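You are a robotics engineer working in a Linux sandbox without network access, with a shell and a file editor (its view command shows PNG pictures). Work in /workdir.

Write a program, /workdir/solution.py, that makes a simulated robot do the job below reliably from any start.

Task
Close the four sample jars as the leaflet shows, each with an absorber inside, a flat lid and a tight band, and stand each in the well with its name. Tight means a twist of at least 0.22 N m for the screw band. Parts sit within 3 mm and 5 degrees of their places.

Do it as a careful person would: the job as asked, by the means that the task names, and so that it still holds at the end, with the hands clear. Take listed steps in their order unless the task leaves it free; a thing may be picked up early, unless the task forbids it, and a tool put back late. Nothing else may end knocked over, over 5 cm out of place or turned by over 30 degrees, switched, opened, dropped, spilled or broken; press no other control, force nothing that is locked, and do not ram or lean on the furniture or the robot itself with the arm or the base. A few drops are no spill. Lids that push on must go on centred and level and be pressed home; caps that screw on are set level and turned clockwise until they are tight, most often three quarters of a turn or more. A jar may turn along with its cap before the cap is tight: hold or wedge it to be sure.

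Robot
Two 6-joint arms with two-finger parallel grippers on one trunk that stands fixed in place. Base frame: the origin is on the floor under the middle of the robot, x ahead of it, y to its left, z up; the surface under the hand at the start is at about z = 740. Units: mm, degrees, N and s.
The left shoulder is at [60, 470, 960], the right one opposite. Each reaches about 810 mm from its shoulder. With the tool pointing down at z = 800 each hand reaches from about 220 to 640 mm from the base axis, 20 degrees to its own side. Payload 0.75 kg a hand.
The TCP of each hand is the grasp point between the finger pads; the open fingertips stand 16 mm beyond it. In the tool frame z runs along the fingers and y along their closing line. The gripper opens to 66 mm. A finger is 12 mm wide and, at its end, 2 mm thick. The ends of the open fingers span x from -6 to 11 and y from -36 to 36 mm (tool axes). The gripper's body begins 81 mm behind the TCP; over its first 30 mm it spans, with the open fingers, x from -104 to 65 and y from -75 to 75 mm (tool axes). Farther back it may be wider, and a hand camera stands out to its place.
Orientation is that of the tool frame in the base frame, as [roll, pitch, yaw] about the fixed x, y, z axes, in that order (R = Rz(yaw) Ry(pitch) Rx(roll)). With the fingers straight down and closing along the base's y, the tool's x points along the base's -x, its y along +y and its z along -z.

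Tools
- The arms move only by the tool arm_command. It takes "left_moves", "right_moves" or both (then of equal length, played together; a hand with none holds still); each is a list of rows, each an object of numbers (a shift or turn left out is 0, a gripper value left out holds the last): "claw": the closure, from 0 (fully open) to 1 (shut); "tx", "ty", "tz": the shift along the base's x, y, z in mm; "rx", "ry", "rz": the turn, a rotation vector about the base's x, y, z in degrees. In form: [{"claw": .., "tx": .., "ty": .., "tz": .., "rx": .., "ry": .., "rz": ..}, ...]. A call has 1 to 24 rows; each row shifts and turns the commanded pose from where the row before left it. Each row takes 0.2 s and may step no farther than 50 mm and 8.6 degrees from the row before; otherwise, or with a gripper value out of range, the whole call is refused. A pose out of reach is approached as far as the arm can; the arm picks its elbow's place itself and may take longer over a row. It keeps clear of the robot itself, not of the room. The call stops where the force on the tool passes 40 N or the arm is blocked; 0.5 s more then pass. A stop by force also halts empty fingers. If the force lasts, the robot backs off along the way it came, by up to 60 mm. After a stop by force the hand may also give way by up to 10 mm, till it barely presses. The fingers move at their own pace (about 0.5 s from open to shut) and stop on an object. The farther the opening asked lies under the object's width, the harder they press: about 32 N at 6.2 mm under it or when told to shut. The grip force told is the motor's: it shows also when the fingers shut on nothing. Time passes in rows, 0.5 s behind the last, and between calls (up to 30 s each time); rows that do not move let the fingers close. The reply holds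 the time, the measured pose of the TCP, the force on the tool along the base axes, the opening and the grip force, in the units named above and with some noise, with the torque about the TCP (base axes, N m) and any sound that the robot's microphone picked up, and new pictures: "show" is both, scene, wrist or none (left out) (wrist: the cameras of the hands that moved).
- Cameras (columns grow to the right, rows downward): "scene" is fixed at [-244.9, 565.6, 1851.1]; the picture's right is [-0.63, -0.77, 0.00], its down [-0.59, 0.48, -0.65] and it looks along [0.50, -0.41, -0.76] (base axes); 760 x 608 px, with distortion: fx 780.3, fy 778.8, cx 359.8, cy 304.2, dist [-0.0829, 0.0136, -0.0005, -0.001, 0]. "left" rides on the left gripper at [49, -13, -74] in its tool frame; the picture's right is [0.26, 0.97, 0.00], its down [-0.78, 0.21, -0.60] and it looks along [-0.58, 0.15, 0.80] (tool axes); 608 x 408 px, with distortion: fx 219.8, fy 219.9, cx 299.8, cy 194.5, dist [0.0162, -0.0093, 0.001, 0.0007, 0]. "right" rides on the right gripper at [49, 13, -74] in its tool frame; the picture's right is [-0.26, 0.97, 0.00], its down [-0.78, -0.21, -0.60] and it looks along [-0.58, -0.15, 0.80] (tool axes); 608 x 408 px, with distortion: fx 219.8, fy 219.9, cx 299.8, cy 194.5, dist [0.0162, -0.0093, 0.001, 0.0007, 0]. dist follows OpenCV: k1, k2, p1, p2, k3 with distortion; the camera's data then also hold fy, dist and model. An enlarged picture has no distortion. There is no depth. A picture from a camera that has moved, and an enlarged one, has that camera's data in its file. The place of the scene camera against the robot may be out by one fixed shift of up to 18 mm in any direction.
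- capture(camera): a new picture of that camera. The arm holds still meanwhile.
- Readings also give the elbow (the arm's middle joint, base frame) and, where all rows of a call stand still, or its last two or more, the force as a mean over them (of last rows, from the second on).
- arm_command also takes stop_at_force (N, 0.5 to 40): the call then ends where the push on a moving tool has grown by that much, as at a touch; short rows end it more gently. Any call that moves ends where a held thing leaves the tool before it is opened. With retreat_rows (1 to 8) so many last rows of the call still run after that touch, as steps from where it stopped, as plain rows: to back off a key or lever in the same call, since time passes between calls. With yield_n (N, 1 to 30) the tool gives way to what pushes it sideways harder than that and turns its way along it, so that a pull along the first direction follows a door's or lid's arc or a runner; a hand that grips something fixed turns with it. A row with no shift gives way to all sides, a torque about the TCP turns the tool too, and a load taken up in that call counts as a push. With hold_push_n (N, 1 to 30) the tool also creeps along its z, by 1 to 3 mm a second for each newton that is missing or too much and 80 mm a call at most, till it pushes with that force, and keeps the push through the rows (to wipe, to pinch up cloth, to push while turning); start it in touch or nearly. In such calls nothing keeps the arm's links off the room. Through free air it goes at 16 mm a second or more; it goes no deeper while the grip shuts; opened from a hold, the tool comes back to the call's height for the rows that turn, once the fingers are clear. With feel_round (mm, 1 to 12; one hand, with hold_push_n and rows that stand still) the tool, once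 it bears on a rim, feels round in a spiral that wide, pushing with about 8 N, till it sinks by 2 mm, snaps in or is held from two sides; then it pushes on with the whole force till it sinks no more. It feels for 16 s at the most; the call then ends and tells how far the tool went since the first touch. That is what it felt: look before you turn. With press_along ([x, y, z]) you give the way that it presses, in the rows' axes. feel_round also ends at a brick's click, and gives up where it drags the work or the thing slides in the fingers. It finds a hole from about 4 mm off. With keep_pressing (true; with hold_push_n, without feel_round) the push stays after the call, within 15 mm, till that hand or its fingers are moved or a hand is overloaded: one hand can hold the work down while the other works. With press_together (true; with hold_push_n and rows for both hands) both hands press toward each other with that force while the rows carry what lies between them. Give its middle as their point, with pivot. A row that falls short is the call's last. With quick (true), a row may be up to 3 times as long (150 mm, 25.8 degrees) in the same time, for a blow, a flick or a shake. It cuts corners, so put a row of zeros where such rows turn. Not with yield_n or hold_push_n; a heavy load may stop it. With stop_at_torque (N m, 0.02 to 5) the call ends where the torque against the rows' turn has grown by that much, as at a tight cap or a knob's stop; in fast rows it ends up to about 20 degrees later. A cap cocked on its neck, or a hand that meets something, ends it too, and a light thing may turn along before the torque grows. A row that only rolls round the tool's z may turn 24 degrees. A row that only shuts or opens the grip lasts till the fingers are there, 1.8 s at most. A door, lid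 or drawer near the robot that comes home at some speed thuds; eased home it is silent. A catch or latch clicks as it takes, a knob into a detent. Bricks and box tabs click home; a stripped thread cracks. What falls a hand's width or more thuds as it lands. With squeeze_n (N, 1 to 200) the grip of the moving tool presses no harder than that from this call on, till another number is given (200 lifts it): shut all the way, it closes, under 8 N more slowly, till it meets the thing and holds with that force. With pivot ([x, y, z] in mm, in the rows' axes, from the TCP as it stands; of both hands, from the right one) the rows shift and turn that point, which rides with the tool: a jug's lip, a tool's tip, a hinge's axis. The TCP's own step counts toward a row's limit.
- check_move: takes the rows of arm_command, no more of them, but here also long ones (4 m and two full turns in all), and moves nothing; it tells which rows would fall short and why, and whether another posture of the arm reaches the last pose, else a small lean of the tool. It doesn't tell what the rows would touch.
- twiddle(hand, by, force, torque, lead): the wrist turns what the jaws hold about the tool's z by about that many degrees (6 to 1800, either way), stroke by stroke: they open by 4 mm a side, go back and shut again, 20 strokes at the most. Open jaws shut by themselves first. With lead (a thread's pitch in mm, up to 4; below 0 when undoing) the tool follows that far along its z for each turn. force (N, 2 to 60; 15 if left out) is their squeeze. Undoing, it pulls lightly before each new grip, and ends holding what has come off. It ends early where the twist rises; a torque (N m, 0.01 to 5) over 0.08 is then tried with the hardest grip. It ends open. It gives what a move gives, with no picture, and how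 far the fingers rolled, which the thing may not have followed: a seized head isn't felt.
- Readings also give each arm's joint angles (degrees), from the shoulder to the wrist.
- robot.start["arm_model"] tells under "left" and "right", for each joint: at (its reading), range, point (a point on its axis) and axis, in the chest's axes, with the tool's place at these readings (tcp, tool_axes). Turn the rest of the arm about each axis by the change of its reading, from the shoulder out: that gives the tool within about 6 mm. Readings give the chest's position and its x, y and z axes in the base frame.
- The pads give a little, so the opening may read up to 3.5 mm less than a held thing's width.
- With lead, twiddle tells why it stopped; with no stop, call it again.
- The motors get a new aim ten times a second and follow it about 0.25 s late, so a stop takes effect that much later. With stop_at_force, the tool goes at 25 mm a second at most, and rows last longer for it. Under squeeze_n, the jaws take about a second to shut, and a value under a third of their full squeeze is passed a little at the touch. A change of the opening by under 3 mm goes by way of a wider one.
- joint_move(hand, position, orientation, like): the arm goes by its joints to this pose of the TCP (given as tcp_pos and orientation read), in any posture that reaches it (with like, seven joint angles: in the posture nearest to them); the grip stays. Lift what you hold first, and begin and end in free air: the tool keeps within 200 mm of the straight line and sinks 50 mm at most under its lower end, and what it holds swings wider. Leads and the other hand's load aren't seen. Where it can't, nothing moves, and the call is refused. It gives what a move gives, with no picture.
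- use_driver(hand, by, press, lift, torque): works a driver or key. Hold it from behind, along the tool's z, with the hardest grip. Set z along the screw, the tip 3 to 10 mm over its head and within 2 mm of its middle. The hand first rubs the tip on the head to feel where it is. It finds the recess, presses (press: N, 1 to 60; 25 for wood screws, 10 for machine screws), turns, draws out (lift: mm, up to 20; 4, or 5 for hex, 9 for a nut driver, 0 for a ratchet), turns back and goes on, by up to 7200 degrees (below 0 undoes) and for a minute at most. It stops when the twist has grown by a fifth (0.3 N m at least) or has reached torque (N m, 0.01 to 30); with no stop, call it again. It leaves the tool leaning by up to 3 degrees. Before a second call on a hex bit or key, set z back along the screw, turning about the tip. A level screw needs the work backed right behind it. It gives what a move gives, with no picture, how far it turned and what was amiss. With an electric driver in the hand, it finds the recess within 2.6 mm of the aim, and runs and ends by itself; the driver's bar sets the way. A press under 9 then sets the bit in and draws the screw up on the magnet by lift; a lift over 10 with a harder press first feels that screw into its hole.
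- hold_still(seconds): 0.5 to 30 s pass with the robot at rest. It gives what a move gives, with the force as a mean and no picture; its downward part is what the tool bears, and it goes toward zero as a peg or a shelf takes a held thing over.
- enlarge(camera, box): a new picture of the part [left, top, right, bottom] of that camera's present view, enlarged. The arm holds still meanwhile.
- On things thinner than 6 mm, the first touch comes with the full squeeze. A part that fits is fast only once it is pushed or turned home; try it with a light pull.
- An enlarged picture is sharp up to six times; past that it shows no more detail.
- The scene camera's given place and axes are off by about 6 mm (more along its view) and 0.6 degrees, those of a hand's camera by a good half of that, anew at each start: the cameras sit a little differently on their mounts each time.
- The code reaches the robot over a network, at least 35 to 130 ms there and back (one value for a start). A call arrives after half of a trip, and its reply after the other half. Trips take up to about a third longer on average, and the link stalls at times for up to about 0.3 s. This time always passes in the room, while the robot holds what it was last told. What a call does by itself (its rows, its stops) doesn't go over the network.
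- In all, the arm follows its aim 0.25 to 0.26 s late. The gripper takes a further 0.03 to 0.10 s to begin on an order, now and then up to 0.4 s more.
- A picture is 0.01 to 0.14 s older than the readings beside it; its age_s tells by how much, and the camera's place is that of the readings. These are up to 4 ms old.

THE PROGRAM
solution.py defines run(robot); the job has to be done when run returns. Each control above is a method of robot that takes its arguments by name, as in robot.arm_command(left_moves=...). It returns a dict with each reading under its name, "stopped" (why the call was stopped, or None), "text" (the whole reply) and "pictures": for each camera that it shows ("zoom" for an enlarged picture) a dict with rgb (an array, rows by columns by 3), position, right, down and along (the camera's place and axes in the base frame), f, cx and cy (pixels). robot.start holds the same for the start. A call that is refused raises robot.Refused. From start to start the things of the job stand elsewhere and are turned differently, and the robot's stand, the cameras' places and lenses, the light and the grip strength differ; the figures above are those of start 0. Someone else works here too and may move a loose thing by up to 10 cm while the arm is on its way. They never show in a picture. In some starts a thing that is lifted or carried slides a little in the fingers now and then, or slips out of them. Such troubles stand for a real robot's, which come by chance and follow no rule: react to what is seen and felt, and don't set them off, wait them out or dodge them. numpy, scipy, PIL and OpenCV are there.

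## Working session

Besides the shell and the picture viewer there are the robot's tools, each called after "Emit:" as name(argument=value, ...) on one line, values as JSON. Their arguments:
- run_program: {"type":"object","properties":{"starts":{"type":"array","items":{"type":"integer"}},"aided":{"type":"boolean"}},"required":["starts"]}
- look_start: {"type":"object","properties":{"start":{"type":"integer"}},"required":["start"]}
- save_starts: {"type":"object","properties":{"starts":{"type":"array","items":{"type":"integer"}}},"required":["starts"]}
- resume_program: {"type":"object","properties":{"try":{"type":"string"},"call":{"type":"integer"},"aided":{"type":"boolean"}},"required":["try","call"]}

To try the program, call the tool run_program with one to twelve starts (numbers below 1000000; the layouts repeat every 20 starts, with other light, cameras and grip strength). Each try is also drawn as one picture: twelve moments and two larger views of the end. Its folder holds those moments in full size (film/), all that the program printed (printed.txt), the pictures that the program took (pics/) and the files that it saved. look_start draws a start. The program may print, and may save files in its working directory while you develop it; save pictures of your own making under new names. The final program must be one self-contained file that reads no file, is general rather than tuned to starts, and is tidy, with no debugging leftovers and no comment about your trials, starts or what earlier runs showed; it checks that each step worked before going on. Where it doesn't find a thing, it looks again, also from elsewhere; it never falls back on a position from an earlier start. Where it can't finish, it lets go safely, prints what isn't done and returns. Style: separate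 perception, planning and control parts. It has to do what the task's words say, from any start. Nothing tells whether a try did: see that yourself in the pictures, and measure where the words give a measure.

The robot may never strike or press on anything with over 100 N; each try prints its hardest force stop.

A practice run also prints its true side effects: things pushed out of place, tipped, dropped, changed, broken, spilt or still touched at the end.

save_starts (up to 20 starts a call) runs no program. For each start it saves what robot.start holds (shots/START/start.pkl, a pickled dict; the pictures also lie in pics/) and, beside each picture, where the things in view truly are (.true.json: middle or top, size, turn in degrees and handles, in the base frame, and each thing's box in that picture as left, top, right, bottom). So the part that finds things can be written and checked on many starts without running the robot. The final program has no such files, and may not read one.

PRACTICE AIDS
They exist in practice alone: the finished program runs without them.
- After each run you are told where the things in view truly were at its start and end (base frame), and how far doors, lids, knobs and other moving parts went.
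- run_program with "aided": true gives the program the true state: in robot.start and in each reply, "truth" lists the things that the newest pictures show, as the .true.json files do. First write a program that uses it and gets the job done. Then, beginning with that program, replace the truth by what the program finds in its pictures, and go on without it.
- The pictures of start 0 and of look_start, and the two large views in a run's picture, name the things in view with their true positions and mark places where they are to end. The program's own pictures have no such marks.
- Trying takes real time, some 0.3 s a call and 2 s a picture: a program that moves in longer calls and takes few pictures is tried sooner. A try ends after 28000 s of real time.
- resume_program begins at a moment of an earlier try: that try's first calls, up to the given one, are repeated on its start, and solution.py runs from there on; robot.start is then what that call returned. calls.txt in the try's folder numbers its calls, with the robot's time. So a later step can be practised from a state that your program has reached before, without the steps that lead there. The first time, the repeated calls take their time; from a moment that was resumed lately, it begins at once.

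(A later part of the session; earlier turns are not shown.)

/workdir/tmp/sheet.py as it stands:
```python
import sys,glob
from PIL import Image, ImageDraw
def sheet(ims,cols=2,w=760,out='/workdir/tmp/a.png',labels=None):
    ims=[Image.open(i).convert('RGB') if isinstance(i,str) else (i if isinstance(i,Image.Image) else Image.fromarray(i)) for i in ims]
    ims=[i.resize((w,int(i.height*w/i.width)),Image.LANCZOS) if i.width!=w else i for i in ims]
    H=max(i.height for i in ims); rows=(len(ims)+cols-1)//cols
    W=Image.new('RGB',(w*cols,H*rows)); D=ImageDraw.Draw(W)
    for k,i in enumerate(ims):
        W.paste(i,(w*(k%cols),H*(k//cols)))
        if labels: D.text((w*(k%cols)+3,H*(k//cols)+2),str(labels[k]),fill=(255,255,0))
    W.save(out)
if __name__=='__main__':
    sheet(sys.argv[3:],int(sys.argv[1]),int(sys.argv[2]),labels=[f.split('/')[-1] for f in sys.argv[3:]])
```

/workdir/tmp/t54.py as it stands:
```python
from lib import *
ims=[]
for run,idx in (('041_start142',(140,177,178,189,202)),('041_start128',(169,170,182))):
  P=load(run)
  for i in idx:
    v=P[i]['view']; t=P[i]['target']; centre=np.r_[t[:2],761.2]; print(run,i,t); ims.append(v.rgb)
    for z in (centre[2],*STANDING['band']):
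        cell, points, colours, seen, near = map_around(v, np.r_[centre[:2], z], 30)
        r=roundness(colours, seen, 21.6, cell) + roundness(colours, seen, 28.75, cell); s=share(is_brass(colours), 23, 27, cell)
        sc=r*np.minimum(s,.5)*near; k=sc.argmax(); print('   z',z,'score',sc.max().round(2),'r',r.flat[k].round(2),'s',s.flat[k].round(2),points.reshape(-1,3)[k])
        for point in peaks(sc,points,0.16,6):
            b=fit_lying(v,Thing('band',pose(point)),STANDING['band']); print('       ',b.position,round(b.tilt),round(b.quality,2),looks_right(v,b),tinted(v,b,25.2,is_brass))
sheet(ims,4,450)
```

```bash
cd /workdir; cat src/b_things.py
```

```text
# A jar's origin is the middle of its filling's top; a lid's or band's the middle of its top face;
# a sachet's lies behind the middle of its stripe, with x out of the printed face. z is up through the thing.
# For each kind: its radius, and how far it reaches below and above its origin.
EXTENT = {"jar": (28.0, 34.3, 23.7), "lid": (26.2, 4.6, 0.0), "band": (29.5, 14.0, 0.0), "sachet": (15.0, 22.0, 6.0)}
STRIPE_Z = 768.0
SEATED = {"jar": 18.3, "lid": 43.2, "band": 50.0}  # heights over a well's mouth; the band's before it is turned
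# The heights at which things stand on the table or a board; their height and tilt on a board's edge.
STANDING = {"jar": (774.3, 789.3), "band": (753.7, 768.7), "lid": (768.3, 759.6, 744.6), "sachet": (STRIPE_Z,)}
LEANING = {"jar": (782.0, 25.0), "band": (763.0, 21.0)}
# Ways to come to rest beside the seat: so far aside, so much higher, and so tilted (the side it lies toward up).
ASKEW = {"jar": [(4, 0, 0), (4, 3, 7), (8, 7, 12)],
         "lid": [(2, 0, 0), (5, 2, 7.3), (2, 1.8, 4.4), (9, 2, 8)],
         "band": [(2, 0, 0), (2, -3.5, 0), (-1.5, 3, 8), (-4, 3, 9), (2, 7, 0), (-6, 3, 17), (-10, 0, 29), (-17.5, -3, 44)]}
JAR_PROFILE = [(25.2, 23.7), (28.0, 8.7), (28.0, -12.0), (28.0, -33.3)]  # radius and height
SUNK_PROFILE = [(25.2, 23.7), (28.0, 8.7), (28.0, -2.0), (28.0, -12.0), (28.0, -18.0)]  # down to a well's mouth
LID_PROFILE = [(26.15, 0.0), (26.15, -1.6)]
BAND_PROFILE = [(28.7, 0.0), (29.5, -13.7)]
FILLING_RADIUS, MOUTH_RADIUS, BAND_HOLE = 24.7, 22.0, 21.55
RIMS = {"jar": (), "lid": (26.15,), "band": (BAND_HOLE, 28.7)}  # the plainly seen circles on top of each
FILLING_TINT = {"tomato": (0.82, 0.35), "spinach": (-0.34, 0.63), "pumpkin": (0.36, 0.9), "beet": (0.72, -0.46)}
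LID_EDGE_STEP = unit([-0.2, -0.5, -0.85])  # from a lid's face to its brown edge
BAND_TINT, WOOD_TINT, WHITE_TINT = (0.12, 0.37), (0.22, 0.35), (0.02, 0.05)


class Thing:
    """A jar, lid, band or sachet where it was seen. Only jars have a name."""

    def __init__(self, kind, T, name=None, quality=0.0):
        self.kind, self.pose, self.name, self.quality = kind, T, name, quality
        self.position, self.axis = T[:3, 3], T[:3, 2]
        self.radius, self.below, self.above = EXTENT[kind]
        self.tilt = angle_between(self.axis, UP)
        self.top = self.position[2] + self.above + self.radius * np.sin(np.radians(self.tilt))

    def at(self, T):
        return Thing(self.kind, T, self.name, self.quality)

    def apart(self, point):
        return norm(self.position[:2] - point[:2])

    def hull(self):
        """Points round its foot and its top."""
        return apply(self.pose, [[x * self.radius, y * self.radius, z] for z in (-self.below, self.above)
                                 for x, y in circle_outline((0, 0, 0), 1.0, ANY, 12)[:, :2]])


def hide_thing(view, thing):
    """Mark what a thing covers in a picture as hidden; a band may be seen through."""
    if thing.kind != "band":
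        return view.hide(thing.hull(), 1.5)
    section = np.array([[BAND_HOLE, 0, 0], [BAND_HOLE, 0, -3], [29.5, 0, 0], [29.5, 0, -14], [27, 0, -14]])
    for turn in range(0, 360, 12):
        view.hide(apply(thing.pose, np.vstack([section @ rot_z(turn + more).T for more in (0, 12)])), 0.8)


def ray_radius(outline, eye, z):
    """How far from the axis the lines of sight to an outline's points pass the height z."""
    points = outline[:, :3]
    return np.linalg.norm((points + (eye - points) * (z - points[:, 2:]) / (eye[2] - points[:, 2:]))[:, :2], axis=1)


def silhouette(profile, eye):
    """The parts of a stack of circles that form its outer contour as seen from eye."""
    parts = []
    for radius, z in profile:
        circle = circle_outline((0, 0, z), radius, ANY, 90)
        parts.append(circle[np.all([ray_radius(circle, eye, h) > r + 0.15 for r, h in profile if h != z], 0)])
    return parts


def thing_outline(thing, view, sunk=False):
    """The edges that a round thing shows. sunk: it is a jar that stands in a well."""
    eye = apply(inv(thing.pose), view.camera[:3, 3])
    if thing.kind == "lid":
        side = silhouette(LID_PROFILE, eye)[1]
        face = circle_outline((0, 0, 0), LID_PROFILE[0][0], ANY, 90)
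        face[face[:, 6:8] @ unit(eye[:2]) > 0.5, 9:] = LID_EDGE_STEP
        return np.vstack([face, side[::2]])
    if thing.kind == "band":
        return np.vstack([circle_outline((0, 0, 0), r, ANY, 90) for r in (BAND_HOLE, BAND_PROFILE[0][0])]
                         + silhouette(BAND_PROFILE, eye)[1:])
    red, blue = np.subtract(FILLING_TINT[thing.name], (0.12, 0.2)) * [1, -1]
    filling = circle_outline((0, 0, 0), FILLING_RADIUS, unit((red + blue) / 3 - np.array([red, 0, blue])), 120)
    clear = (ray_radius(filling, eye, 23.7) < MOUTH_RADIUS) & (ray_radius(filling, eye, 13.0) < MOUTH_RADIUS + 0.5)
    return np.vstack((silhouette(SUNK_PROFILE, eye)[:-1] if sunk else silhouette(JAR_PROFILE, eye)) + [filling[clear]])


def fit_thing(view, guess, reach, shift, tilt, sunk=False):
    """A round thing moved from guess onto the picture; it may be shift mm and tilt degrees off."""
    thing, spread = guess, np.r_[np.broadcast_to(shift, 3), tilt, tilt, 0.01]
    for reach in (reach, max(1.0, reach / 3)):
        fit = fit_outline(view, thing_outline(thing, view, sunk), thing.pose, reach, spread, guess.pose)
        thing = thing.at(fit.pose)
    thing.quality = fit.count / max(fit.seen.sum(), 0.6 * len(fit.seen))
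    return thing


def guess_at(view, spot, z, axis, depth):
    """A thing at height z, with this axis, that would be spotted where spot is: depth mm under its origin."""
    eye = view.camera[:3, 3]
    point = eye + (spot.position - eye) * (z - depth * axis[2] - eye[2]) / (spot.position[2] - eye[2])
    if spot.kind == "jar" and depth == 0:  # the neck hides the near side of the filling's top
        sight = unit(eye - point)
        point = point + 9.0 * (sight / max(sight @ axis, 0.6) - axis)
    return spot.at(pose(point + depth * axis, rot_between(UP, axis)))


def fit_lying(view, spot, heights, depth=0.0):
    """Fit a spotted thing: level at one of these heights, or else leaning on a board's edge."""
    best = best_of(fit_thing(view, guess_at(view, spot, z, UP, depth), 3.0, (8, 8, 2), 0.3) for z in heights)
    if best.quality > 0.85 or spot.kind not in LEANING:
        return best
    z, tilt = LEANING[spot.kind]
    guesses = [guess_at(view, spot, z, rot(rot_z(turn) @ [tilt, 0, 0])[:, 2], depth) for turn in range(0, 360, 30)]
    leaning = best_of(fit_thing(view, guess, 3.5, (8, 8, 4), 5.0) for guess in guesses)
    if leaning.quality < 0.85:
        leaning = refit(view, leaning, (8, 8, 4), 5.0) or leaning
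    return leaning if leaning.tilt > 12 and leaning.quality > best.quality + 0.03 else best


def level_instead(view, thing):
    """A thing that seems to lean where it has nothing to lean on: fitted level, unless that is much worse."""
    guesses = [thing.at(pose(np.r_[thing.position[:2], z])) for z in STANDING[thing.kind]]
    level = best_of(fit_thing(view, guess, reach, (8, 8, 2), 0.3) for guess in guesses for reach in (2.0, 4.0))
    return level if level.quality > thing.quality - 0.17 else thing


def best_of(things):
    return max(things, key=lambda thing: thing.quality, default=None)


def like(colours, tint, within):
    """Where log colours have about this tint and are not black."""
    return (np.linalg.norm(chroma(colours) - tint, axis=-1) < within) & (colours.max(-1) > np.log(45))


def is_white(colours):
    return (colours[..., 0] - colours[..., 2] < 0.3) & like(colours, WHITE_TINT, 0.3) & (colours.min(-1) > np.log(80))


def is_brass(colours):
    """Where log colours are those of a band, in plain light or in glare."""
    glare = (colours[..., 1] > np.log(255)) & (chroma(colours)[..., 1] > 0.085)
    return glare | like(colours, BAND_TINT, 0.21)


def is_lid_white(colours):
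    return like(colours, WHITE_TINT, 0.2)


def ring_kernel(inner, outer, cell):
    steps = np.arange(-int(outer / cell) - 1, int(outer / cell) + 2) * cell
    spots = steps[None] + 1j * steps[:, None]
    ring = (np.abs(spots) >= inner) & (np.abs(spots) <= outer)
    return (ring / ring.sum()).astype(np.float32), np.angle(spots)


def disc(radius, cell):
    return (ring_kernel(0, radius, cell)[0] > 0).astype(np.uint8)


def share(mask, inner, outer, cell):
    """For each cell of a map, the share of a ring round it that lies in mask."""
    return cv2.filter2D(mask.astype(np.float32), -1, ring_kernel(inner, outer, cell)[0], borderType=cv2.BORDER_CONSTANT)


def edge_field(colours, seen, faint):
    """The edges of a picture as complex numbers of size up to 1, whose angle is twice that of the gradient."""
    channels = np.dstack([colours.mean(2), 2 * chroma(colours)])
    field = ((cv2.Sobel(channels, -1, 1, 0) + 1j * cv2.Sobel(channels, -1, 0, 1)) ** 2).sum(2)
    field *= cv2.erode(seen.astype(np.uint8), np.ones((3, 3))) / (np.abs(field) + faint ** 2)
    return field.real.astype(np.float32), field.imag.astype(np.float32)


def roundness(colours, seen, radius, cell):
    """For each cell of a map, how much of a circle round it runs along an edge."""
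    ring, angle = ring_kernel(radius - 1.2, radius + 1.2, cell)
    return sum(cv2.filter2D(part, -1, ring * wave(2 * angle), borderType=cv2.BORDER_CONSTANT)
               for part, wave in zip(edge_field(colours, seen, 0.15 * cell), (np.cos, np.sin)))


def peaks(score, points, least, most):
    """The points of a map where score peaks above least, best first."""
    found, score = [], score.copy()
    while len(found) < most and score.max() > least:
        found.append(points.reshape(-1, 3)[score.argmax()])
        score[np.linalg.norm(points - found[-1], axis=2) < 30] = 0
    return found


def map_around(view, centre, radius):
    """A level map for things within radius of centre: cell, points, colours, seen, and where to look."""
    cell = 1.5 if radius > 100 else 1.0
    points, colours, seen = view.ground(centre, radius + 32, cell)
    return cell, points, colours, seen, np.linalg.norm(points - centre, axis=2) < radius


def spot_jars(view, centre, radius, gaps=6.2):
    """Rough places of the jars near centre, from the colour of their fillings. gaps: mm of glass edges to bridge."""
    cell, points, colours, seen, near = map_around(view, centre, radius + 10)
    found = []
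    for name, tint in FILLING_TINT.items():
        mask = cv2.morphologyEx((like(colours, tint, 0.27) & seen).astype(np.uint8), cv2.MORPH_CLOSE, disc(gaps / 2, cell))
        mask = cv2.morphologyEx(mask, cv2.MORPH_OPEN, disc(9, cell))
        score = share(mask, 0, 25, cell) * near * mask
        if score.max() > 0.3:
            patches = cv2.connectedComponents(mask)[1]
            found.append(Thing("jar", pose(points[patches == patches.flat[score.argmax()]].mean(0)), name, score.max()))
    return found


def find_jars(view, centre, radius, heights=STANDING["jar"]):
    found = []
    for gaps, depth in ((0.0, 0.0), (6.2, 13.0), (6.2, 6.0)):  # by the filling's top, else by all of it
        sure = {jar.name for jar in found if jar.quality > 0.85}
        found += [fit_lying(view, spot, heights, depth) for spot in spot_jars(view, centre, radius, gaps) if spot.name not in sure]
    found = [best_of(jar for jar in found if jar.name == name) for name in WELLS]
    return [jar for jar in found if jar and jar.quality > 0.68]


def tinted(view, thing, radius, test):
    """What share of a thing's top, at this radius, passes a test of its colour."""
    pixels = view.project(apply(thing.pose, circle_outline((0, 0, 0), radius, ANY, 24)[:, :3]))
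    pixels = pixels[view.shows(pixels)]
    return test(view.sample(view.log, pixels[None])).mean() if len(pixels) else 0.0


def looks_right(view, thing):
    """Whether a fitted round thing has the colour of its kind."""
    if thing.kind == "jar":
        return filling_map(view, thing, 23.0)[0].sum() > 150 / 0.5 ** 2
    if thing.kind == "lid":
        return tinted(view, thing, 22.5, is_lid_white) > 0.6
    return tinted(view, thing, 25.2, is_brass) > (0.12 if thing.quality > 0.9 else 0.6)  # glare may bleach most of it


def find_lids(view, centre, radius, heights=STANDING["lid"]):
    cell, points, colours, seen, near = map_around(view, centre, radius)
    score = roundness(colours, seen, 26.0, cell) * share(is_lid_white(colours), 0, 20, cell) * near
    found = [fit_lying(view, Thing("lid", pose(point)), heights) for point in peaks(score, points, 0.25, 6)]
    return [lid for lid in found if lid.quality > 0.7 and looks_right(view, lid)]


def find_bands(view, centre, radius, heights=STANDING["band"]):
    found = []
    for z in (centre[2], *heights) if radius < 100 else centre[2:]:  # from close by, the height changes a ring's size
        cell, points, colours, seen, near = map_around(view, np.r_[centre[:2], z], radius)
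        score = roundness(colours, seen, 21.6, cell) + roundness(colours, seen, 28.75, cell)
        score *= np.minimum(share(is_brass(colours), 23, 27, cell), 0.5) * near
        for point in peaks(score, points, 0.16, 6):
            if all(band.apart(point) > 20 or band.quality < 0.85 for band in found):
                found.append(fit_lying(view, Thing("band", pose(point)), heights))
    found = [band for band in found if band.quality > 0.62 and looks_right(view, band)]
    return [band for band in found if band is best_of(other for other in found if other.apart(band.position) < 20)]


def blobs(mask, points):
    """Each patch of a map's mask as its middle, its long direction, its length and its width."""
    count, labels, stats, _ = cv2.connectedComponentsWithStats(mask.astype(np.uint8))
    for label in range(1, count):
        if stats[label, cv2.CC_STAT_AREA] >= 10:
            patch = points[labels == label]
            spread, axes = np.linalg.eigh(np.cov(patch[:, :2].T))
            yield patch.mean(0), np.r_[axes[:, 1], 0], *np.sqrt(12 * np.abs(spread[::-1]))


def sachet_at(middle, along, behind=0.0):
    """An upright sachet, so many mm behind a line; its printed face is to the robot."""
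    facing = cross(UP, along) * np.sign(along[1])
    return Thing("sachet", pose(middle - behind * facing, rot_z(azimuth(facing))), quality=0.8)


def spot_sachets(view, centre, radius):
    """Rough places of the sachets near centre, from the dark marks that they make on their board."""
    cell, points, colours, seen, near = map_around(view, centre, radius)
    light = colours.mean(2)
    dark = cv2.morphologyEx(light, cv2.MORPH_BLACKHAT, np.ones((int(15 / cell),) * 2)) > 0.3
    dark &= (share(is_white(colours) & seen, 20, 26, cell) > 0.6) & seen & near
    return [sachet_at(middle, along) for middle, along, length, width in blobs(dark, points)
            if 20 < length < 42 and width < 18]


def find_sachets(view, centre, radius, heights=STANDING["sachet"]):
    """Upright sachets near centre, by the red stripe on their white face."""
    points, colours, seen = view.ground(np.r_[centre[:2], heights[0]], radius + 14, 0.4)
    red = cv2.morphologyEx(((chroma(colours)[..., 0] > 0.4) & seen).astype(np.uint8), cv2.MORPH_OPEN, np.ones((2, 2)))
    return [sachet_at(middle, along, 3.0) for middle, along, length, width in blobs(red, points)
            if 18 < length < 27 and width < 7]


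FINDERS = {"jar": find_jars, "sachet": find_sachets, "lid": find_lids, "band": find_bands}


def find_near(view, kind, point, radius, name=None, heights=None):
    """The thing of this kind and name that is nearest to point, within radius, or None."""
    heights = heights or STANDING[kind]
    found = FINDERS[kind](view, np.r_[point[:2], np.mean(heights[:2])], radius, heights)
    found = [thing for thing in found if thing.name == name and thing.apart(point) < radius]
    return min(found, key=lambda thing: thing.apart(point), default=None)


def refit(view, thing, shift, tilt):
    """A thing fitted anew where it is expected, or None if it is not there."""
    if thing.kind == "sachet":
        return find_near(view, "sachet", thing.position, 10.0)
    seen = fit_thing(view, thing, 1.5, shift, tilt)
    if seen.quality < 0.85:
        guesses = [thing.at(shifted(thing.pose, rot_z(turn) @ [3.0, 0, 0])) for turn in range(0, 360, 60)]
        seen = best_of([seen] + [fit_thing(view, guess, 2.5, shift, tilt) for guess in guesses])
    return seen if seen.quality > 0.6 else None


def find_held(view, tool, held):
    """A held round thing in the tool frame, or None. It may have slid, or swung about the closing line."""
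    seen = refit(view, held.at(tool @ held.pose), 3.0, 3.0)
    if seen is None or seen.quality < 0.8:
        pads = pose([PAD_X, 0, 12])
        guesses = [held.at(shifted(tool @ pads @ pose(R=rot([0, swing, 0])) @ inv(pads) @ held.pose, -slide * UP))
                   for slide in range(0, 21 if held.kind == "jar" else 9, 4) for swing in (-24, -12, 0, 12, 24)]
        moved = refit(view, best_of(fit_thing(view, guess, 3.0, 3.0, 5.0) for guess in guesses), 3.0, 5.0)
        seen = moved if seen is None or (moved and moved.quality > seen.quality + 0.06) else seen
    return seen and seen.at(inv(tool) @ seen.pose)


def find_seated(view, kind, mouth, name):
    """The jar in a well, or the lid or band on that jar, even if it lies askew; None if there is none."""
    sunk = kind == "jar"
    level = Thing(kind, pose(mouth + SEATED[kind] * UP), name if sunk else None)
    good, least, lowest = {"jar": (0.7, 0.5, -3.0), "lid": (0.96, 0.8, -3.0), "band": (0.93, 0.62, -7.0)}[kind]

    def fits(aside, up, tilt):
        shift = (3, 3, 0.05 if sunk and not tilt else 2 + bool(aside))
        guesses = [pose(level.position + rot_z(turn) @ [aside, 0, up], rot(rot_z(turn) @ [0, -tilt, 0]))
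                   for turn in range(0, 360, 30 if tilt else 60 if aside else 360)]
        return [fit_thing(view, level.at(T), 2.5, shift, 0.3 * (not sunk) + 0.05 + tilt / 6, sunk) for T in guesses]

    best = best_of(fits(0, 0, 0) + (fits(1.5, 0, 0) if sunk else []))
    for aside, up, tilt in ASKEW[kind]:
        if best.quality < good:
            other = best_of(fits(aside, up, tilt))
            best = other if other.quality > best.quality + (0 if not tilt else 0.12 if sunk else 0.03) else best
    found = best.quality > least and best.position[2] - level.position[2] > lowest and looks_right(view, best)
    return best if found else None


def loaded_outline(view, holder, tops):
    """What shows of the holder's outline with these things topping its wells, and their own rims."""
    eye, clear, rims = apply(inv(holder), view.camera[:3, 3]), np.ones(len(HOLDER_OUTLINE), bool), []
    for top in tops:
        centre = apply(inv(holder), top.position) + top.above * UP
        foot = centre * [1, 1, 0]
        for z in np.linspace(0, centre[2], 5):
            clear &= ray_radius(HOLDER_OUTLINE[:, :3] - foot, eye - foot, z) > 31.5
        rims += [circle_outline(centre, radius, ANY, 30) for radius in RIMS[top.kind]]
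    return np.vstack([HOLDER_OUTLINE[clear]] + rims)


def likely_poses(view, outline, T, radius):
    """The few poses within radius of T, and turned a little, in which an outline best runs along edges."""
    field = cv2.GaussianBlur(np.dstack(edge_field(view.log, view.free, 0.3)), (0, 0), 1.8 * view.scale(T[:3, 3]))
    steps = np.arange(-int(radius / 3), int(radius / 3) + 1) * 3.0
    shifts, found = np.array([(x, y, 0) for x in steps for y in steps if norm((x, y)) <= radius]), []
    for turn in range(-24, 25, 3):
        turned = T @ pose(R=rot_z(turn))
        points = apply(turned, outline[::2, :3]) + shifts[:, None]
        pixels = view.project(points)
        along = view.project(points + outline[::2, 3:6] @ turned[:3, :3].T) - pixels
        edges = view.sample(field, pixels) @ [1, 1j] * np.exp(-2j * np.angle(along @ [1, 1j]))
        score = -(edges.real * view.shows(pixels)).sum(1)
        found.append((score.max(), shifted(turned, shifts[score.argmax()])))
    return [guess for _, guess in sorted(found, key=lambda f: -f[0])[:4]]


def refit_loaded(view, holder, tops, radius):
    """The holder's top (a Fit) within radius of where it stood with these things topping its wells, or None."""
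    def fit_from(guess, reach):
        outline = loaded_outline(view, guess, [top.at(guess @ inv(holder) @ top.pose) for top in tops])
        return fit_outline(view, outline, guess, reach, [8, 8, 2, 0.4, 0.4, 4])

    fit = max((fit_from(holder, reach) for reach in (3.0, 7.0)), key=lambda fit: fit.count)
    if fit.support > 0.72 and fit.count > 60:
        return fit
    guesses = likely_poses(view, loaded_outline(view, holder, tops), holder, radius)
    fit = max([fit] + [fit_from(guess, 3.0) for guess in guesses], key=lambda fit: fit.count)
    return fit if fit.count > 60 and fit.support > max(0.55, 0.8 - fit.count / 1000) else None


def filling_map(view, jar, radius):
    """Where the middle of a jar's filling shows its own colour, and where another, in cells of 0.5 mm."""
    points, colours, seen = view.ground(jar.position + 4 * UP, radius, 0.5)
    middle = seen & (np.linalg.norm(points[..., :2] - jar.position[:2], axis=2) < radius)
    own = like(colours, FILLING_TINT[jar.name], 0.33)
    return middle & own, middle & ~own


def covered_filling(view, jar):
    """The area of a jar's filling, in mm2, that something hides."""
    return filling_map(view, jar, 19.0)[1].sum() * 0.5 ** 2
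```

```bash
cd /workdir/tmp; python t54.py; cat lib.py ed.py
```

```text
041_start142 140 [ 507.54 -250.16  768.1 ]
   z 761.2 score 0.78 r 1.57 s 0.51 [ 507.54 -252.16  761.2 ]
        [ 506.36 -253.89  767.  ] 0 0.37 False 0.5833333333333334
   z 753.7 score 0.76 r 1.52 s 0.5 [ 508.54 -250.16  753.7 ]
        [ 506.57 -252.44  759.4 ] 19 0.41 False 0.5833333333333334
   z 768.7 score 0.79 r 1.58 s 0.55 [ 504.54 -254.16  768.7 ]
        [ 506.49 -250.87  768.82] 16 0.56 False 0.4583333333333333
041_start142 177 [ 508.   -247.42  768.49]
   z 761.2 score 0.7 r 1.5 s 0.47 [ 506.   -251.42  761.2 ]
        [ 504.37 -250.61  769.65] 20 0.51 True 0.6666666666666666
   z 753.7 score 0.62 r 1.49 s 0.41 [ 509.   -251.42  753.7 ]
        [ 506.82 -250.98  759.77] 17 0.42 False 0.375
   z 768.7 score 0.77 r 1.54 s 0.51 [ 504.   -253.42  768.7 ]
        [ 506.54 -250.34  764.93] 23 0.5 False 0.5416666666666666
041_start142 178 [ 508.   -247.42  768.49]
   z 761.2 score 0.77 r 1.53 s 0.53 [ 507.   -251.42  761.2 ]
        [ 507.04 -249.11  761.45] 20 0.46 False 0.4166666666666667
   z 753.7 score 0.74 r 1.49 s 0.5 [ 507.   -249.42  753.7 ]
        [ 504.49 -250.76  759.89] 20 0.41 False 0.375
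   z 768.7 score 0.79 r 1.57 s 0.5 [ 505.   -254.42  768.7 ]
        [ 509.2  -248.53  755.54] 0 0.38 False 0.4166666666666667
041_start142 189 [ 513.92 -257.06  754.89]
   z 761.2 score 0.75 r 1.51 s 0.49 [ 507.92 -253.06  761.2 ]
        [ 510.48 -251.25  754.46] 22 0.44 False 0.4166666666666667
   z 753.7 score 0.66 r 1.43 s 0.46 [ 510.92 -252.06  753.7 ]
        [ 504.37 -253.45  767.89] 0 0.36 False 0.5416666666666666
   z 768.7 score 0.77 r 1.54 s 0.51 [ 503.92 -254.06  768.7 ]
        [ 507.49 -250.2   763.21] 26 0.48 True 0.6666666666666666
041_start142 202 [ 511.33 -252.97  756.85]
   z 761.2 score 0.79 r 1.58 s 0.52 [ 507.33 -251.97  761.2 ]
        [ 506.39 -252.    768.13] 24 0.54 False 0.5
   z 753.7 score 0.76 r 1.51 s 0.5 [ 508.33 -248.97  753.7 ]
        [ 508.49 -248.2   752.95] 0 0.44 False 0.5
   z 768.7 score 0.79 r 1.59 s 0.55 [ 504.33 -253.97  768.7 ]
        [ 506.63 -250.84  767.64] 20 0.53 False 0.5416666666666666
041_start128 169 [ 430.43 -354.04  770.6 ]
   z 761.2 score 0.09 r 0.32 s 0.29 [ 436.43 -364.04  761.2 ]
   z 753.7 score 0.1 r 0.34 s 0.28 [ 441.43 -364.04  753.7 ]
   z 768.7 score 0.09 r 0.35 s 0.26 [ 431.43 -362.04  768.7 ]
041_start128 170 [ 430.43 -354.04  770.6 ]
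   z 761.2 score 0.09 r 0.38 s 0.23 [ 439.43 -364.04  761.2 ]
   z 753.7 score 0.09 r 0.34 s 0.28 [ 444.43 -365.04  753.7 ]
   z 768.7 score 0.09 r 0.36 s 0.24 [ 436.43 -366.04  768.7 ]
041_start128 182 [ 335.51 -380.01  764.39]
   z 761.2 score 0.74 r 1.47 s 0.77 [ 336.51 -381.01  761.2 ]
        [ 336.91 -380.26  763.76] 23 0.8 True 1.0
   z 753.7 score 0.72 r 1.44 s 0.69 [ 338.51 -379.01  753.7 ]
        [ 336.91 -380.26  763.76] 23 0.8 True 1.0
   z 768.7 score 0.79 r 1.58 s 0.98 [ 335.51 -382.01  768.7 ]
        [ 336.96 -380.08  763.16] 25 0.82 True 1.0
import pickle,glob,sys,time,json
sys.path.insert(0,'/workdir/tmp')
for f in sorted(glob.glob('/workdir/src/[a-z]_*.py')): exec(compile(open(f).read(),f,'exec'))
from sheet import sheet
np.set_printoptions(precision=2,suppress=True,linewidth=200)
def load(run):
    P=pickle.load(open(sorted(glob.glob(f'/workdir/runs/{run}*/pics.pkl'),key=len)[0],'rb'))
    for p in P:
        if np.ndim(p['pic']['rgb'])<3: p['pic']['rgb']=cv2.imdecode(p['pic']['rgb'],1)
        v=p['view']=View(p['pic'],p['camera'])
        if p.get('tool') is not None:
            for hull in finger_hulls(p['width']): v.hide(apply(p['tool'],hull),1.0)
    return P
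def draw(v,items,scale=1,base=None):
    im=cv2.resize(v.rgb,None,fx=scale,fy=scale,interpolation=cv2.INTER_CUBIC) if base is None else base
    for pts,col in items:
        for p in (v.project(pts)+.5)*scale-.5: cv2.circle(im,(int(round(p[0])),int(round(p[1]))),1,col if not isinstance(col,int) else (255,0,255),-1)
    return im
def drawfit(v,outline,f,scale=1,base=None):
    pts=apply(f.pose,outline[:,:3]); return draw(v,[(pts[f.good],(0,255,255)),(pts[~f.good&f.seen],(255,0,0))],scale,base)
def edit(p,*pairs):
    p='/workdir/'+p; s=open(p).read()
    for a,b in pairs:
        if isinstance(a,tuple):
            i=s.index(a[0]); j=s.index(a[1],i) if a[1] else len(s); s=s[:i]+b+s[j:]
        else:
            assert s.count(a)==1,(p,a,s.count(a)); s=s.replace(a,b)
    open(p,'w').write(s)
```

```bash
cd /workdir; cat src/g_job.py
```

```text
RELEASE = {"jar": 0.0, "sachet": 40.0, "lid": 5.5, "band": 9.5}  # how far over its seat each kind is let go
SNUG, TIGHT = 0.15, 0.27  # N m: the twist at which a band is down on its lid, and the twist that it is given
THREAD = 3.6  # a band that has sunk farther than this is at the end of its thread
PATIENCE = 4200.0  # s; no step is begun after this time


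class Missing(Setback):
    """A thing was looked for everywhere in vain."""


class Job:
    """The leaflet's steps, each with its check."""

    def __init__(self, robot):
        self.scout = Scout(robot)
        self.brought = {name: set() for name in WELLS}  # the kinds that were taken to each well
        self.squared = set()  # the wells whose lids were centred on their jars
        self.unturned = {}  # the height of each band before it was turned
        self.home = None  # where the holder stood before it was drawn near

    def attempt(self, step, *arguments, tries=4):
        """Run a step until it goes through; tells whether it did."""
        for retry in range(tries):
            self.scout.retry = retry
            try:
                step(*arguments)
                return True
            except Setback as setback:
                print(f"Setback: {setback}.")
                self.recover()
                if isinstance(setback, Missing):
                    break
        return False

    def recover(self):
        """Get the working hand empty and into free air."""
        arm = self.scout.arms[self.scout.active or "left"]
        for _ in range(3):
            try:
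                if arm.held and arm.width > GRIPS[arm.held.kind].widths[0]:
                    arm.rise(30.0)
                    self.put_aside(arm)
                else:
                    lost, arm.held, place = arm.held, None, np.r_[arm.pose[:2, 3], BOARD_Z]
                    if arm.force[2] > 15:
                        arm.rise(10.0)
                    arm.grip(arm.opening)
                    arm.rise(40.0)
                    if lost:
                        self.scout.take_in(self.scout.look(arm, place, distance=320.0), 150.0)
                return
            except Setback as setback:
                print(f"Setback: {setback}.")

    # ---- picking up and putting down

    def grasp(self, hand, thing, goal, steep=False):
        """The cost and the tool pose of this hand's best grasp of a thing that is to go to goal."""
        return plan_grasp(self.scout.bodies[hand], self.scout.relief([thing.position, goal]), thing, goal, steep)

    def easiest(self, hands, things, goal):
        """The hand and the thing that make the easiest way to goal; the first hand unless that is hard for it."""
        options = []
        for hand in hands:
            if cheapest(options)[0] > 25:
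                shoulder = self.scout.arms[hand].chain.shoulder
                options += [(min(self.grasp(hand, thing, goal)[0], 30 + thing.apart(shoulder) / 100)
                             + 20 * max(0, 0.85 - thing.quality), (hand, thing)) for thing in things]
        return cheapest(options)[1]

    def choose(self, kind, name, goal):
        """An arm, and a loose thing of this kind, seen by it from close by, that it can take to goal."""
        scout = self.scout
        hands = sorted(HANDS, key=lambda hand: hand != HAND_FOR[kind])
        for search in (None, (hands[:1], (0, 0)), (hands, (-35, 30)), (hands, (30, -35))):
            if search:
                scout.survey(*search)
            in_vain = []
            for _ in range(5):
                things = [thing for thing in scout.known(kind, name) if all(thing.apart(point) > 20 for point in in_vain)]
                if not things:
                    break
                hand, thing = self.easiest(hands, things, goal)
                seen = scout.inspect(scout.use(hand), thing)
                if seen and np.isfinite(self.grasp(hand, seen, goal)[0]):
                    return scout.arms[hand], seen
                if not (seen and self.shift_aside(scout.arms[hand], seen)):
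                    in_vain.append(thing.position)
        raise Missing(f"no {kind} is to be had")

    def shift_aside(self, arm, thing, barred=None):
        """Take a loose thing to a free spot in easy reach; tells whether there is a way to."""
        spot = plan_parking(arm.body, self.scout.relief([thing.position]), thing, barred)[1]
        if spot is None or thing.kind == "sachet" or not np.isfinite(self.grasp(arm.hand, thing, spot, True)[0]):
            return False
        self.pick(arm, thing, spot, steep=True)
        self.put_aside(arm, spot)
        return True

    def pick(self, arm, thing, goal, lift=25.0, steep=False):
        scout, grip = self.scout, GRIPS[thing.kind]
        T = need(self.grasp(arm.hand, thing, goal, steep), f"no way to grasp the {thing.kind}")
        arm.travel(shifted(T, hover_height(thing) * thing.axis), scout.relief())
        if abs(arm.width - grip.opening) > 3:
            arm.grip(grip.opening)
        seen = refit(arm.look(thing.position, 45.0), thing, (3, 3, 1.5), 0.3 if thing.tilt < 4 else 2.0)
        if seen is None:
            raise Setback(f"the {thing.kind} is no longer where it was")
        T = shifted(T, seen.position - thing.position)
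        if thing.kind == "band":
            arm.straddle(T, seen.position[2], seen.axis)
        else:
            arm.come_round(T, 1.0, grip.tall, 3 * thing.axis)
        if not grip.widths[0] < arm.grip(0.0, squeeze_n=grip.squeeze) < grip.widths[1]:
            raise Setback(f"the fingers missed the {thing.kind}")
        arm.held = seen.at(inv(arm.pose) @ seen.pose)
        arm.held.pose[1, 3] = 0.0
        arm.rise(lift)
        scout.loose = [old for old in scout.loose if old is not thing]

    def check_hold(self, arm, must_see=True):
        """Make sure that the thing is still held, and see how it now lies in the fingers."""
        held = arm.held
        side_on = held.kind == "jar" and angle_between(held.axis, arm.body.mount[:3, 3] - held.position) > 60
        if held.kind != "sachet" and (must_see or not side_on) and arm.width > GRIPS[held.kind].widths[0]:
            held = find_held(arm.look(apply(arm.pose, held.position - 8 * held.axis), 50.0), arm.pose, held)
        if (held is None and must_see) or arm.width < GRIPS[arm.held.kind].widths[0]:
            raise Setback(f"the {arm.held.kind} is not in the fingers as it should be")
        arm.held = held or arm.held

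    def bring_over(self, arm, goal, height, must_see=True):
        """Carry the held thing to height above goal and hold it level; gives the tool pose for letting go at goal."""
        T = None
        for _ in range(3):
            if T is not None and np.isfinite(strain(arm.body, shifted(T, height * UP))):
                arm.slide(shifted(T, height * UP))
            else:
                T = need(plan_release(arm.body, self.scout.relief([goal]), arm.held, goal), f"no way to put the {arm.held.kind} down")
                arm.travel(shifted(T, height * UP), self.scout.relief())
            self.check_hold(arm, must_see)
            T = levelled(T, arm.held, goal)
            if angle_between((arm.pose @ carried_frame(arm.held))[:3, 2], UP) < 2.5 and np.isfinite(strain(arm.body, T)):
                break
        return T

    def let_go(self, arm):
        width, arm.held = min(OPEN, arm.width + 9), None
        arm.grip(width)
        arm.rise(35.0)

    def put_aside(self, arm, spot=None):
        if spot is None:
            spot = need(plan_parking(arm.body, self.scout.relief(), arm.held.at(arm.pose)), "no free spot")
        thing = arm.held.at(pose(spot))
        arm.approach(self.bring_over(arm, spot + UP, 20.0, must_see=False), within=3.0, tall=1.0)
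        self.let_go(arm)
        self.scout.note(thing, True)

    # ---- the holder

    def clear_way(self, place):
        scout = self.scout
        for _ in range(8):
            things = in_the_way(scout.table, scout.holder, place, scout.loose)
            if not things:
                return
            arm = scout.use(HAND_FOR[things[0].kind])
            seen = scout.inspect(arm, things[0])
            if seen and in_the_way(scout.table, scout.holder, place, [seen]):
                if not self.shift_aside(arm, seen, corridor(scout.table, scout.holder, place, 20.0)):
                    break
        raise Setback("the holder's way is not clear")

    def fetch_holder(self):
        """Draw the holder to where both hands can work at all its wells."""
        scout = self.scout
        scout.look_at_holder(scout.use("left"))
        place = plan_working_place(scout.bodies, scout.table, scout.holder, scout.loose)
        if place is scout.holder:
            return
        for _ in range(4):
            self.clear_way(place)
            arm = scout.use("left")
            view = scout.look(arm, (place + scout.holder)[:3, 3] / 2 - (40, 0, 0), distance=320.0)
            scout.refit_holder(view, 30.0)
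            scout.take_in(view, 220.0)
            if not in_the_way(scout.table, scout.holder, place, scout.loose):
                break
        scout.look_at_holder(arm)
        shift = (place - scout.holder)[:3, 3]
        T = need(plan_drag(arm.body, scout.relief(holder=False), scout.holder, shift), "no way to grasp the holder")
        arm.grip(52.0)
        arm.travel(shifted(T, 25 * UP), scout.relief())
        before = scout.holder
        if not scout.glance(arm) or norm((scout.holder - before)[:2, 3]) > 6:
            scout.look_at_holder(arm)
            if norm((scout.holder - before)[:2, 3]) > 6:
                raise Setback("the holder is no longer where it was")
            arm.travel(shifted(T, 25 * UP), scout.relief())
        arm.come_round(T, 2.0, 1.5)
        if not 27 < arm.grip(0.0, squeeze_n=200) < 37:
            raise Setback("the fingers missed the holder")
        self.home = scout.holder if self.home is None else self.home
        end = shifted(T, shift)
        arm.slide(end, step=6.0, learn=False)
        lag = (end - arm.pose)[:3, 3] * [1, 1, 0]
        if norm(lag) > 8:
            arm.slide(shifted(end, unit(lag) * min(norm(lag), 25.0)), step=4.0, learn=False)
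        scout.holder = shifted(scout.holder, (arm.pose - T)[:3, 3] * [1, 1, 0])
        arm.grip(50.0)
        arm.rise(35.0)
        scout.look_at_holder(arm)
        if reach_cost(scout.bodies, scout.holder) > reach_cost(scout.bodies, place) + 2.5:
            raise Setback("the holder is not yet in reach")

    def return_holder(self):
        scout = self.scout
        for _ in range(6):
            scout.look_at_holder(scout.use("left"))
            if self.home is None or norm((scout.holder - self.home)[:2, 3]) < 26 + 4 * scout.retry:
                return
            relief = scout.relief()
            plans = {hand: plan_push(scout.bodies[hand], relief, scout.holder, self.home) for hand in HANDS}
            arm = scout.use("right" if plans["right"][0] + 2 < plans["left"][0] else "left")
            start, end = need(plans[arm.hand], "no way to push the holder")
            arm.grip(OPEN)
            arm.travel(start, relief)
            arm.slide(end, step=5.0, learn=False)
            way = (end - start)[:3, 3]
            arm.slide(shifted(end, -8 * unit(way)), learn=False)
            arm.rise(30.0)
            scout.set_holder(shifted(scout.holder, way - 10 * unit(way)))
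        raise Setback("the holder is not back in its place")

    # ---- the leaflet's steps

    def topmost(self, arm, name, kinds):
        """What tops a well, among those of these kinds that were taken there."""
        kinds = [kind for kind in kinds if kind in self.brought[name]]
        return self.scout.examine(arm, name, kinds) if kinds else None

    def release_point(self, name, kind):
        return self.scout.seat(name, kind) + RELEASE[kind] * UP

    def stand_jar(self, name):
        scout, arm = self.scout, self.scout.use("left")
        jar = self.topmost(arm, name, ["jar"])
        if scout.sits_well(name, jar, "jar"):
            return
        scout.stacks[name].clear()
        if jar is None:
            arm, jar = self.choose("jar", name, scout.seat(name, "jar"))
        self.pick(arm, jar, scout.seat(name, "jar"))
        T = self.bring_over(arm, scout.seat(name, "jar"), 32.0)
        arm.slide(shifted(T, 25 * UP), step=3.0)
        self.brought[name].add("jar")
        self.insert(arm, name)
        scout.stacks[name]["jar"] = arm.held.at(pose(scout.seat(name, "jar")))
        self.let_go(arm)
        if not scout.sits_well(name, scout.examine(arm, name, ["jar"]), "jar"):
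            raise Setback(f"the {name} jar does not stand in its well")

    def insert(self, arm, name):
        """Let the held jar down into its well from just above it."""
        scout = self.scout
        for _ in range(4):
            self.check_hold(arm)
            fit = scout.glance(arm)
            mouth = well(fit.pose if fit else scout.holder, name)
            foot, top = apply(arm.held.pose, [0, 0, -arm.held.below]), arm.pose
            if not arm.sink(foot, mouth - 4 * UP):
                arm.feel_round(3.0)
            depth = mouth[2] - apply(arm.pose, foot)[2]
            if depth > 3:
                if arm.aim_known:
                    arm.slide(shifted(arm.pose, (depth - 16.5) * UP), step=2.0, learn=False)
                if mouth[2] - apply(arm.pose, foot)[2] > 12:
                    return
            arm.rise(max(depth, 0) + 12.0)
            arm.slide(levelled(top, arm.held, mouth + (arm.held.below + 7) * UP), step=4.0)
        raise Setback(f"the {name} jar does not go into its well")

    def has_sachet(self, name):
        scout = self.scout
        return "sachet" in self.brought[name] and covered_filling(scout.look_in(scout.use("left"), name, -8),
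                                                                  scout.stacks[name]["jar"]) > 150

    def add_sachet(self, name):
        if self.has_sachet(name):
            return
        goal = self.release_point(name, "sachet")
        arm, sachet = self.choose("sachet", None, goal)
        self.pick(arm, sachet, goal)
        self.bring_over(arm, goal, 25.0)
        self.scout.glance(arm)
        now = self.release_point(name, "sachet")
        goal = now if norm((now - goal)[:2]) > 2 else (now + goal) / 2
        arm.approach(levelled(arm.pose, arm.held, goal), carried_frame(arm.held)[:3, 3], 0.8, 1.5)
        self.brought[name].add("sachet")
        self.let_go(arm)
        if not self.has_sachet(name):
            raise Setback(f"no sachet lies in the {name} jar")

    def lay_on(self, arm, thing, name):
        """Take up a lid or band and lay it on a jar."""
        scout, kind, under = self.scout, thing.kind, UNDER[thing.kind]
        self.pick(arm, thing, self.release_point(name, kind), 30.0)
        if not scout.sits_well(name, scout.examine(arm, name, [under]), under, 6.5):
            raise Setback(f"the {name} jar is not ready for its {kind}")
        goal = self.release_point(name, kind)
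        self.bring_over(arm, goal, 16.0)
        if kind == "band":
            lid = scout.stacks[name]["lid"]
            lid = fit_thing(arm.past_load(arm.look(lid.position, 50.0)), lid, 2.5, (3, 3, 2), 0.2)
            if lid.quality > 0.6:
                goal[:2] += 0.7 * (lid.position - goal)[:2]
        self.drop_on(arm, name, goal)

    def drop_on(self, arm, name, goal):
        """Let the held lid or band go at goal, or so much higher that the fingers touch nothing."""
        T, foot = levelled(arm.pose, arm.held, goal), apply(arm.held.pose, [0, 0, -arm.held.below])
        jutting = apply(T, foot)[2] - apply(T, hand_points(arm.width))[:, 2].min()
        arm.place(shifted(T, max(jutting, 0.0) * UP), foot)
        self.brought[name].add(arm.held.kind)
        if arm.held.kind == "lid":
            self.squared.discard(name)
        self.let_go(arm)

    def lay_anew(self, arm, name, kind):
        """Lift off a lid or band that is caught, and lay it on again."""
        thing, goal = self.scout.stacks[name].pop(kind), self.release_point(name, kind)
        if kind == "band" and thing.tilt > 6:
            self.lay_on(arm, thing, name)
        else:  # the jar may come along, so the fingers rise too little to take it from its well
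            self.pick(arm, thing, goal, 8.0)
            self.drop_on(arm, name, goal)

    def nudge(self, arm, name, thing):
        """Centre a lid or band that lies on its jar between the upright fingers; tells whether there is room to."""
        scout = self.scout
        T, way = plan_nudge(arm.body, thing, scout.seat(name, thing.kind))
        if T is None:
            return False
        arm.grip(OPEN)
        arm.travel(shifted(T, (thing.top + 24 - T[2, 3]) * UP), scout.relief())
        seen = refit(arm.look(thing.position, 45.0), thing, (3, 3, 2), 1.0)
        if seen is None:
            raise Setback(f"the {thing.kind} is no longer on the {name} jar")
        error = seen.position - thing.position
        centre = np.r_[(scout.seat(name, thing.kind) + error)[:2], T[2, 3]]
        if thing.kind == "band":  # its low side is brought up to the lid, so that its high side drops over the edge
            arm.straddle(shifted(T, error), seen.top)
            arm.trim(np.zeros(3), centre + 1.5 * way, 0.5)
            arm.grip(60.5, squeeze_n=10)
            arm.grip(OPEN)
        else:  # the fingers close on it and on the jar's neck, from two sides in turn
            arm.come_round(shifted(T, error), 1.5, 1.5)
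            across = T[:3, :3] @ rot_z(90 if arm.q[5] > 0 else -90)
            for R in (None, across):
                if R is not None:
                    arm.slide(pose(centre, R), learn=False)
                arm.trim(np.zeros(3), centre, 0.5, 4)
                arm.grip(0.0, squeeze_n=10)
                arm.grip(OPEN)
            self.squared.add(name)
        arm.rise(30.0)
        return True

    def is_set(self, name, top):
        """Whether what tops a well is ready to be built on. A lid's slight tilt is hard to tell by sight."""
        if top.kind == "lid":
            centred = top.apart(self.scout.seat(name, "lid")) < 2.3
            return name in self.squared and self.scout.sits_well(name, top, "lid", 5.2 if centred else 2.8)
        return self.scout.sits_well(name, top, top.kind)

    def cover(self, name, kinds, hand):
        """Build up a jar to the first of these kinds. Only the left hand can stand upright there and set things straight."""
        scout, arm, nudges = self.scout, self.scout.use(hand), 0
        if hand == "left" and arm.chain.span(upright_over(arm.body, scout.seat(name, "band"), 0)) > 603:
            raise Setback(f"the {name} jar is out of reach")
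        for _ in range(10):
            top = self.topmost(arm, name, kinds)
            if top is None:
                raise Setback(f"the {name} jar is not ready for its {kinds[0]}")
            if top.kind == kinds[0] and (hand == "right" or self.is_set(name, top)):
                return
            if self.is_set(name, top):
                kind = kinds[kinds.index(top.kind) - 1]
                arm, thing = self.choose(kind, None, self.release_point(name, kind))
                self.lay_on(arm, thing, name)
            elif arm.hand == "right":
                arm = scout.use("left")
            elif top.kind == "jar":
                self.stand_jar(name)
            elif nudges < (3 - scout.retry if top.kind == "band" else 1) and self.nudge(arm, name, top):
                nudges += 1
            else:
                nudges = 0
                self.lay_anew(arm, name, top.kind)
        raise Setback(f"the {kinds[0]} does not sit level on the {name} jar")

    def add_lid(self, name):
        self.cover(name, ["lid", "jar"], "right")

    def square_lid(self, name):
        self.cover(name, ["lid", "jar"], "left")

    def add_band(self, name):
        self.cover(name, ["band", "lid", "jar"], "right")

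    def tighten(self, name):
        """Turn the band clockwise, stroke by stroke, until it holds against the twist and goes down no farther.

        The hand bears down meanwhile, so that the jar is held on the well's floor and does not turn along."""
        self.cover(name, ["band", "lid", "jar"], "left")
        scout, arm = self.scout, self.scout.use("left")
        band, down, met, proof, push = scout.stacks[name]["band"], 0.0, False, 0, 18.0
        arm.grip(OPEN)
        for _ in range(10):
            arm.travel(upright_over(arm.body, band.position + 29 * UP, 135), scout.relief())
            band = refit(arm.look(band.position, 45.0), band, (3, 3, 3), 1.0)
            if not scout.sits_well(name, band, "band"):
                raise Setback(f"no band sits level on the {name} jar")
            scout.stacks[name]["band"] = band
            before, down = down, self.unturned.setdefault(name, band.position[2]) - band.position[2]
            proof *= down - before < 0.35
            if proof >= (2 if down > THREAD else 3):
                return
            arm.straddle(upright_over(arm.body, band.position + 6.5 * UP, 135), band.top)
            if not 56.3 < arm.grip(0.0, squeeze_n=200) < 60.5:
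                raise Setback("the fingers missed the band")
            if down > (2.4 if met else THREAD):
                met, push = arm.screw(72.0, 4.0, push, TIGHT), min(push + 2, 22.0)
                proof += met * (2 if band.apart(arm.pose[:3, 3]) < 5 else 1)  # off the middle, the twist is less sure
            else:
                met = arm.screw(280.0, 8.0, 11.0, TIGHT if met else SNUG)
            arm.grip(OPEN)
            arm.rise(40.0)
        raise Setback(f"the band on the {name} jar is not tight")

    def work(self):
        """Do the job; gives what is left undone."""
        scout = self.scout
        if not (self.attempt(scout.calibrate, tries=2) and self.attempt(scout.survey, tries=2)):
            return ["everything: the holder was not found"]
        self.attempt(self.fetch_holder, tries=7)
        undone = {}
        for step, hand, words in ((self.stand_jar, "left", "is not in its well"), (self.add_sachet, "left", "has no absorber"),
                                  (self.add_lid, "right", "has no lid"), (self.square_lid, "left", "has no level lid"),
                                  (self.add_band, "right", "has no band"), (self.tighten, "left", "is not tight")):
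            shoulder = scout.arms[hand].chain.shoulder
            self.attempt(lambda: scout.look_at_holder(scout.use(hand)))
            for name in sorted(WELLS, key=lambda name: -norm(well(scout.holder, name) - shoulder)):
                if name not in undone and not (scout.clock < PATIENCE and self.attempt(step, name)):
                    undone[name] = f"the {name} jar {words}"
        if not self.attempt(self.return_holder):
            undone["holder"] = "the holder is not back in its place"
        return list(undone.values())


def run(robot):
    job = Job(robot)
    undone = job.work()
    for hand in HANDS:
        job.attempt(job.scout.rest, hand)
    print("Not done: " + "; ".join(undone) + "." if undone else "All four jars are closed and stand in their wells.")
```

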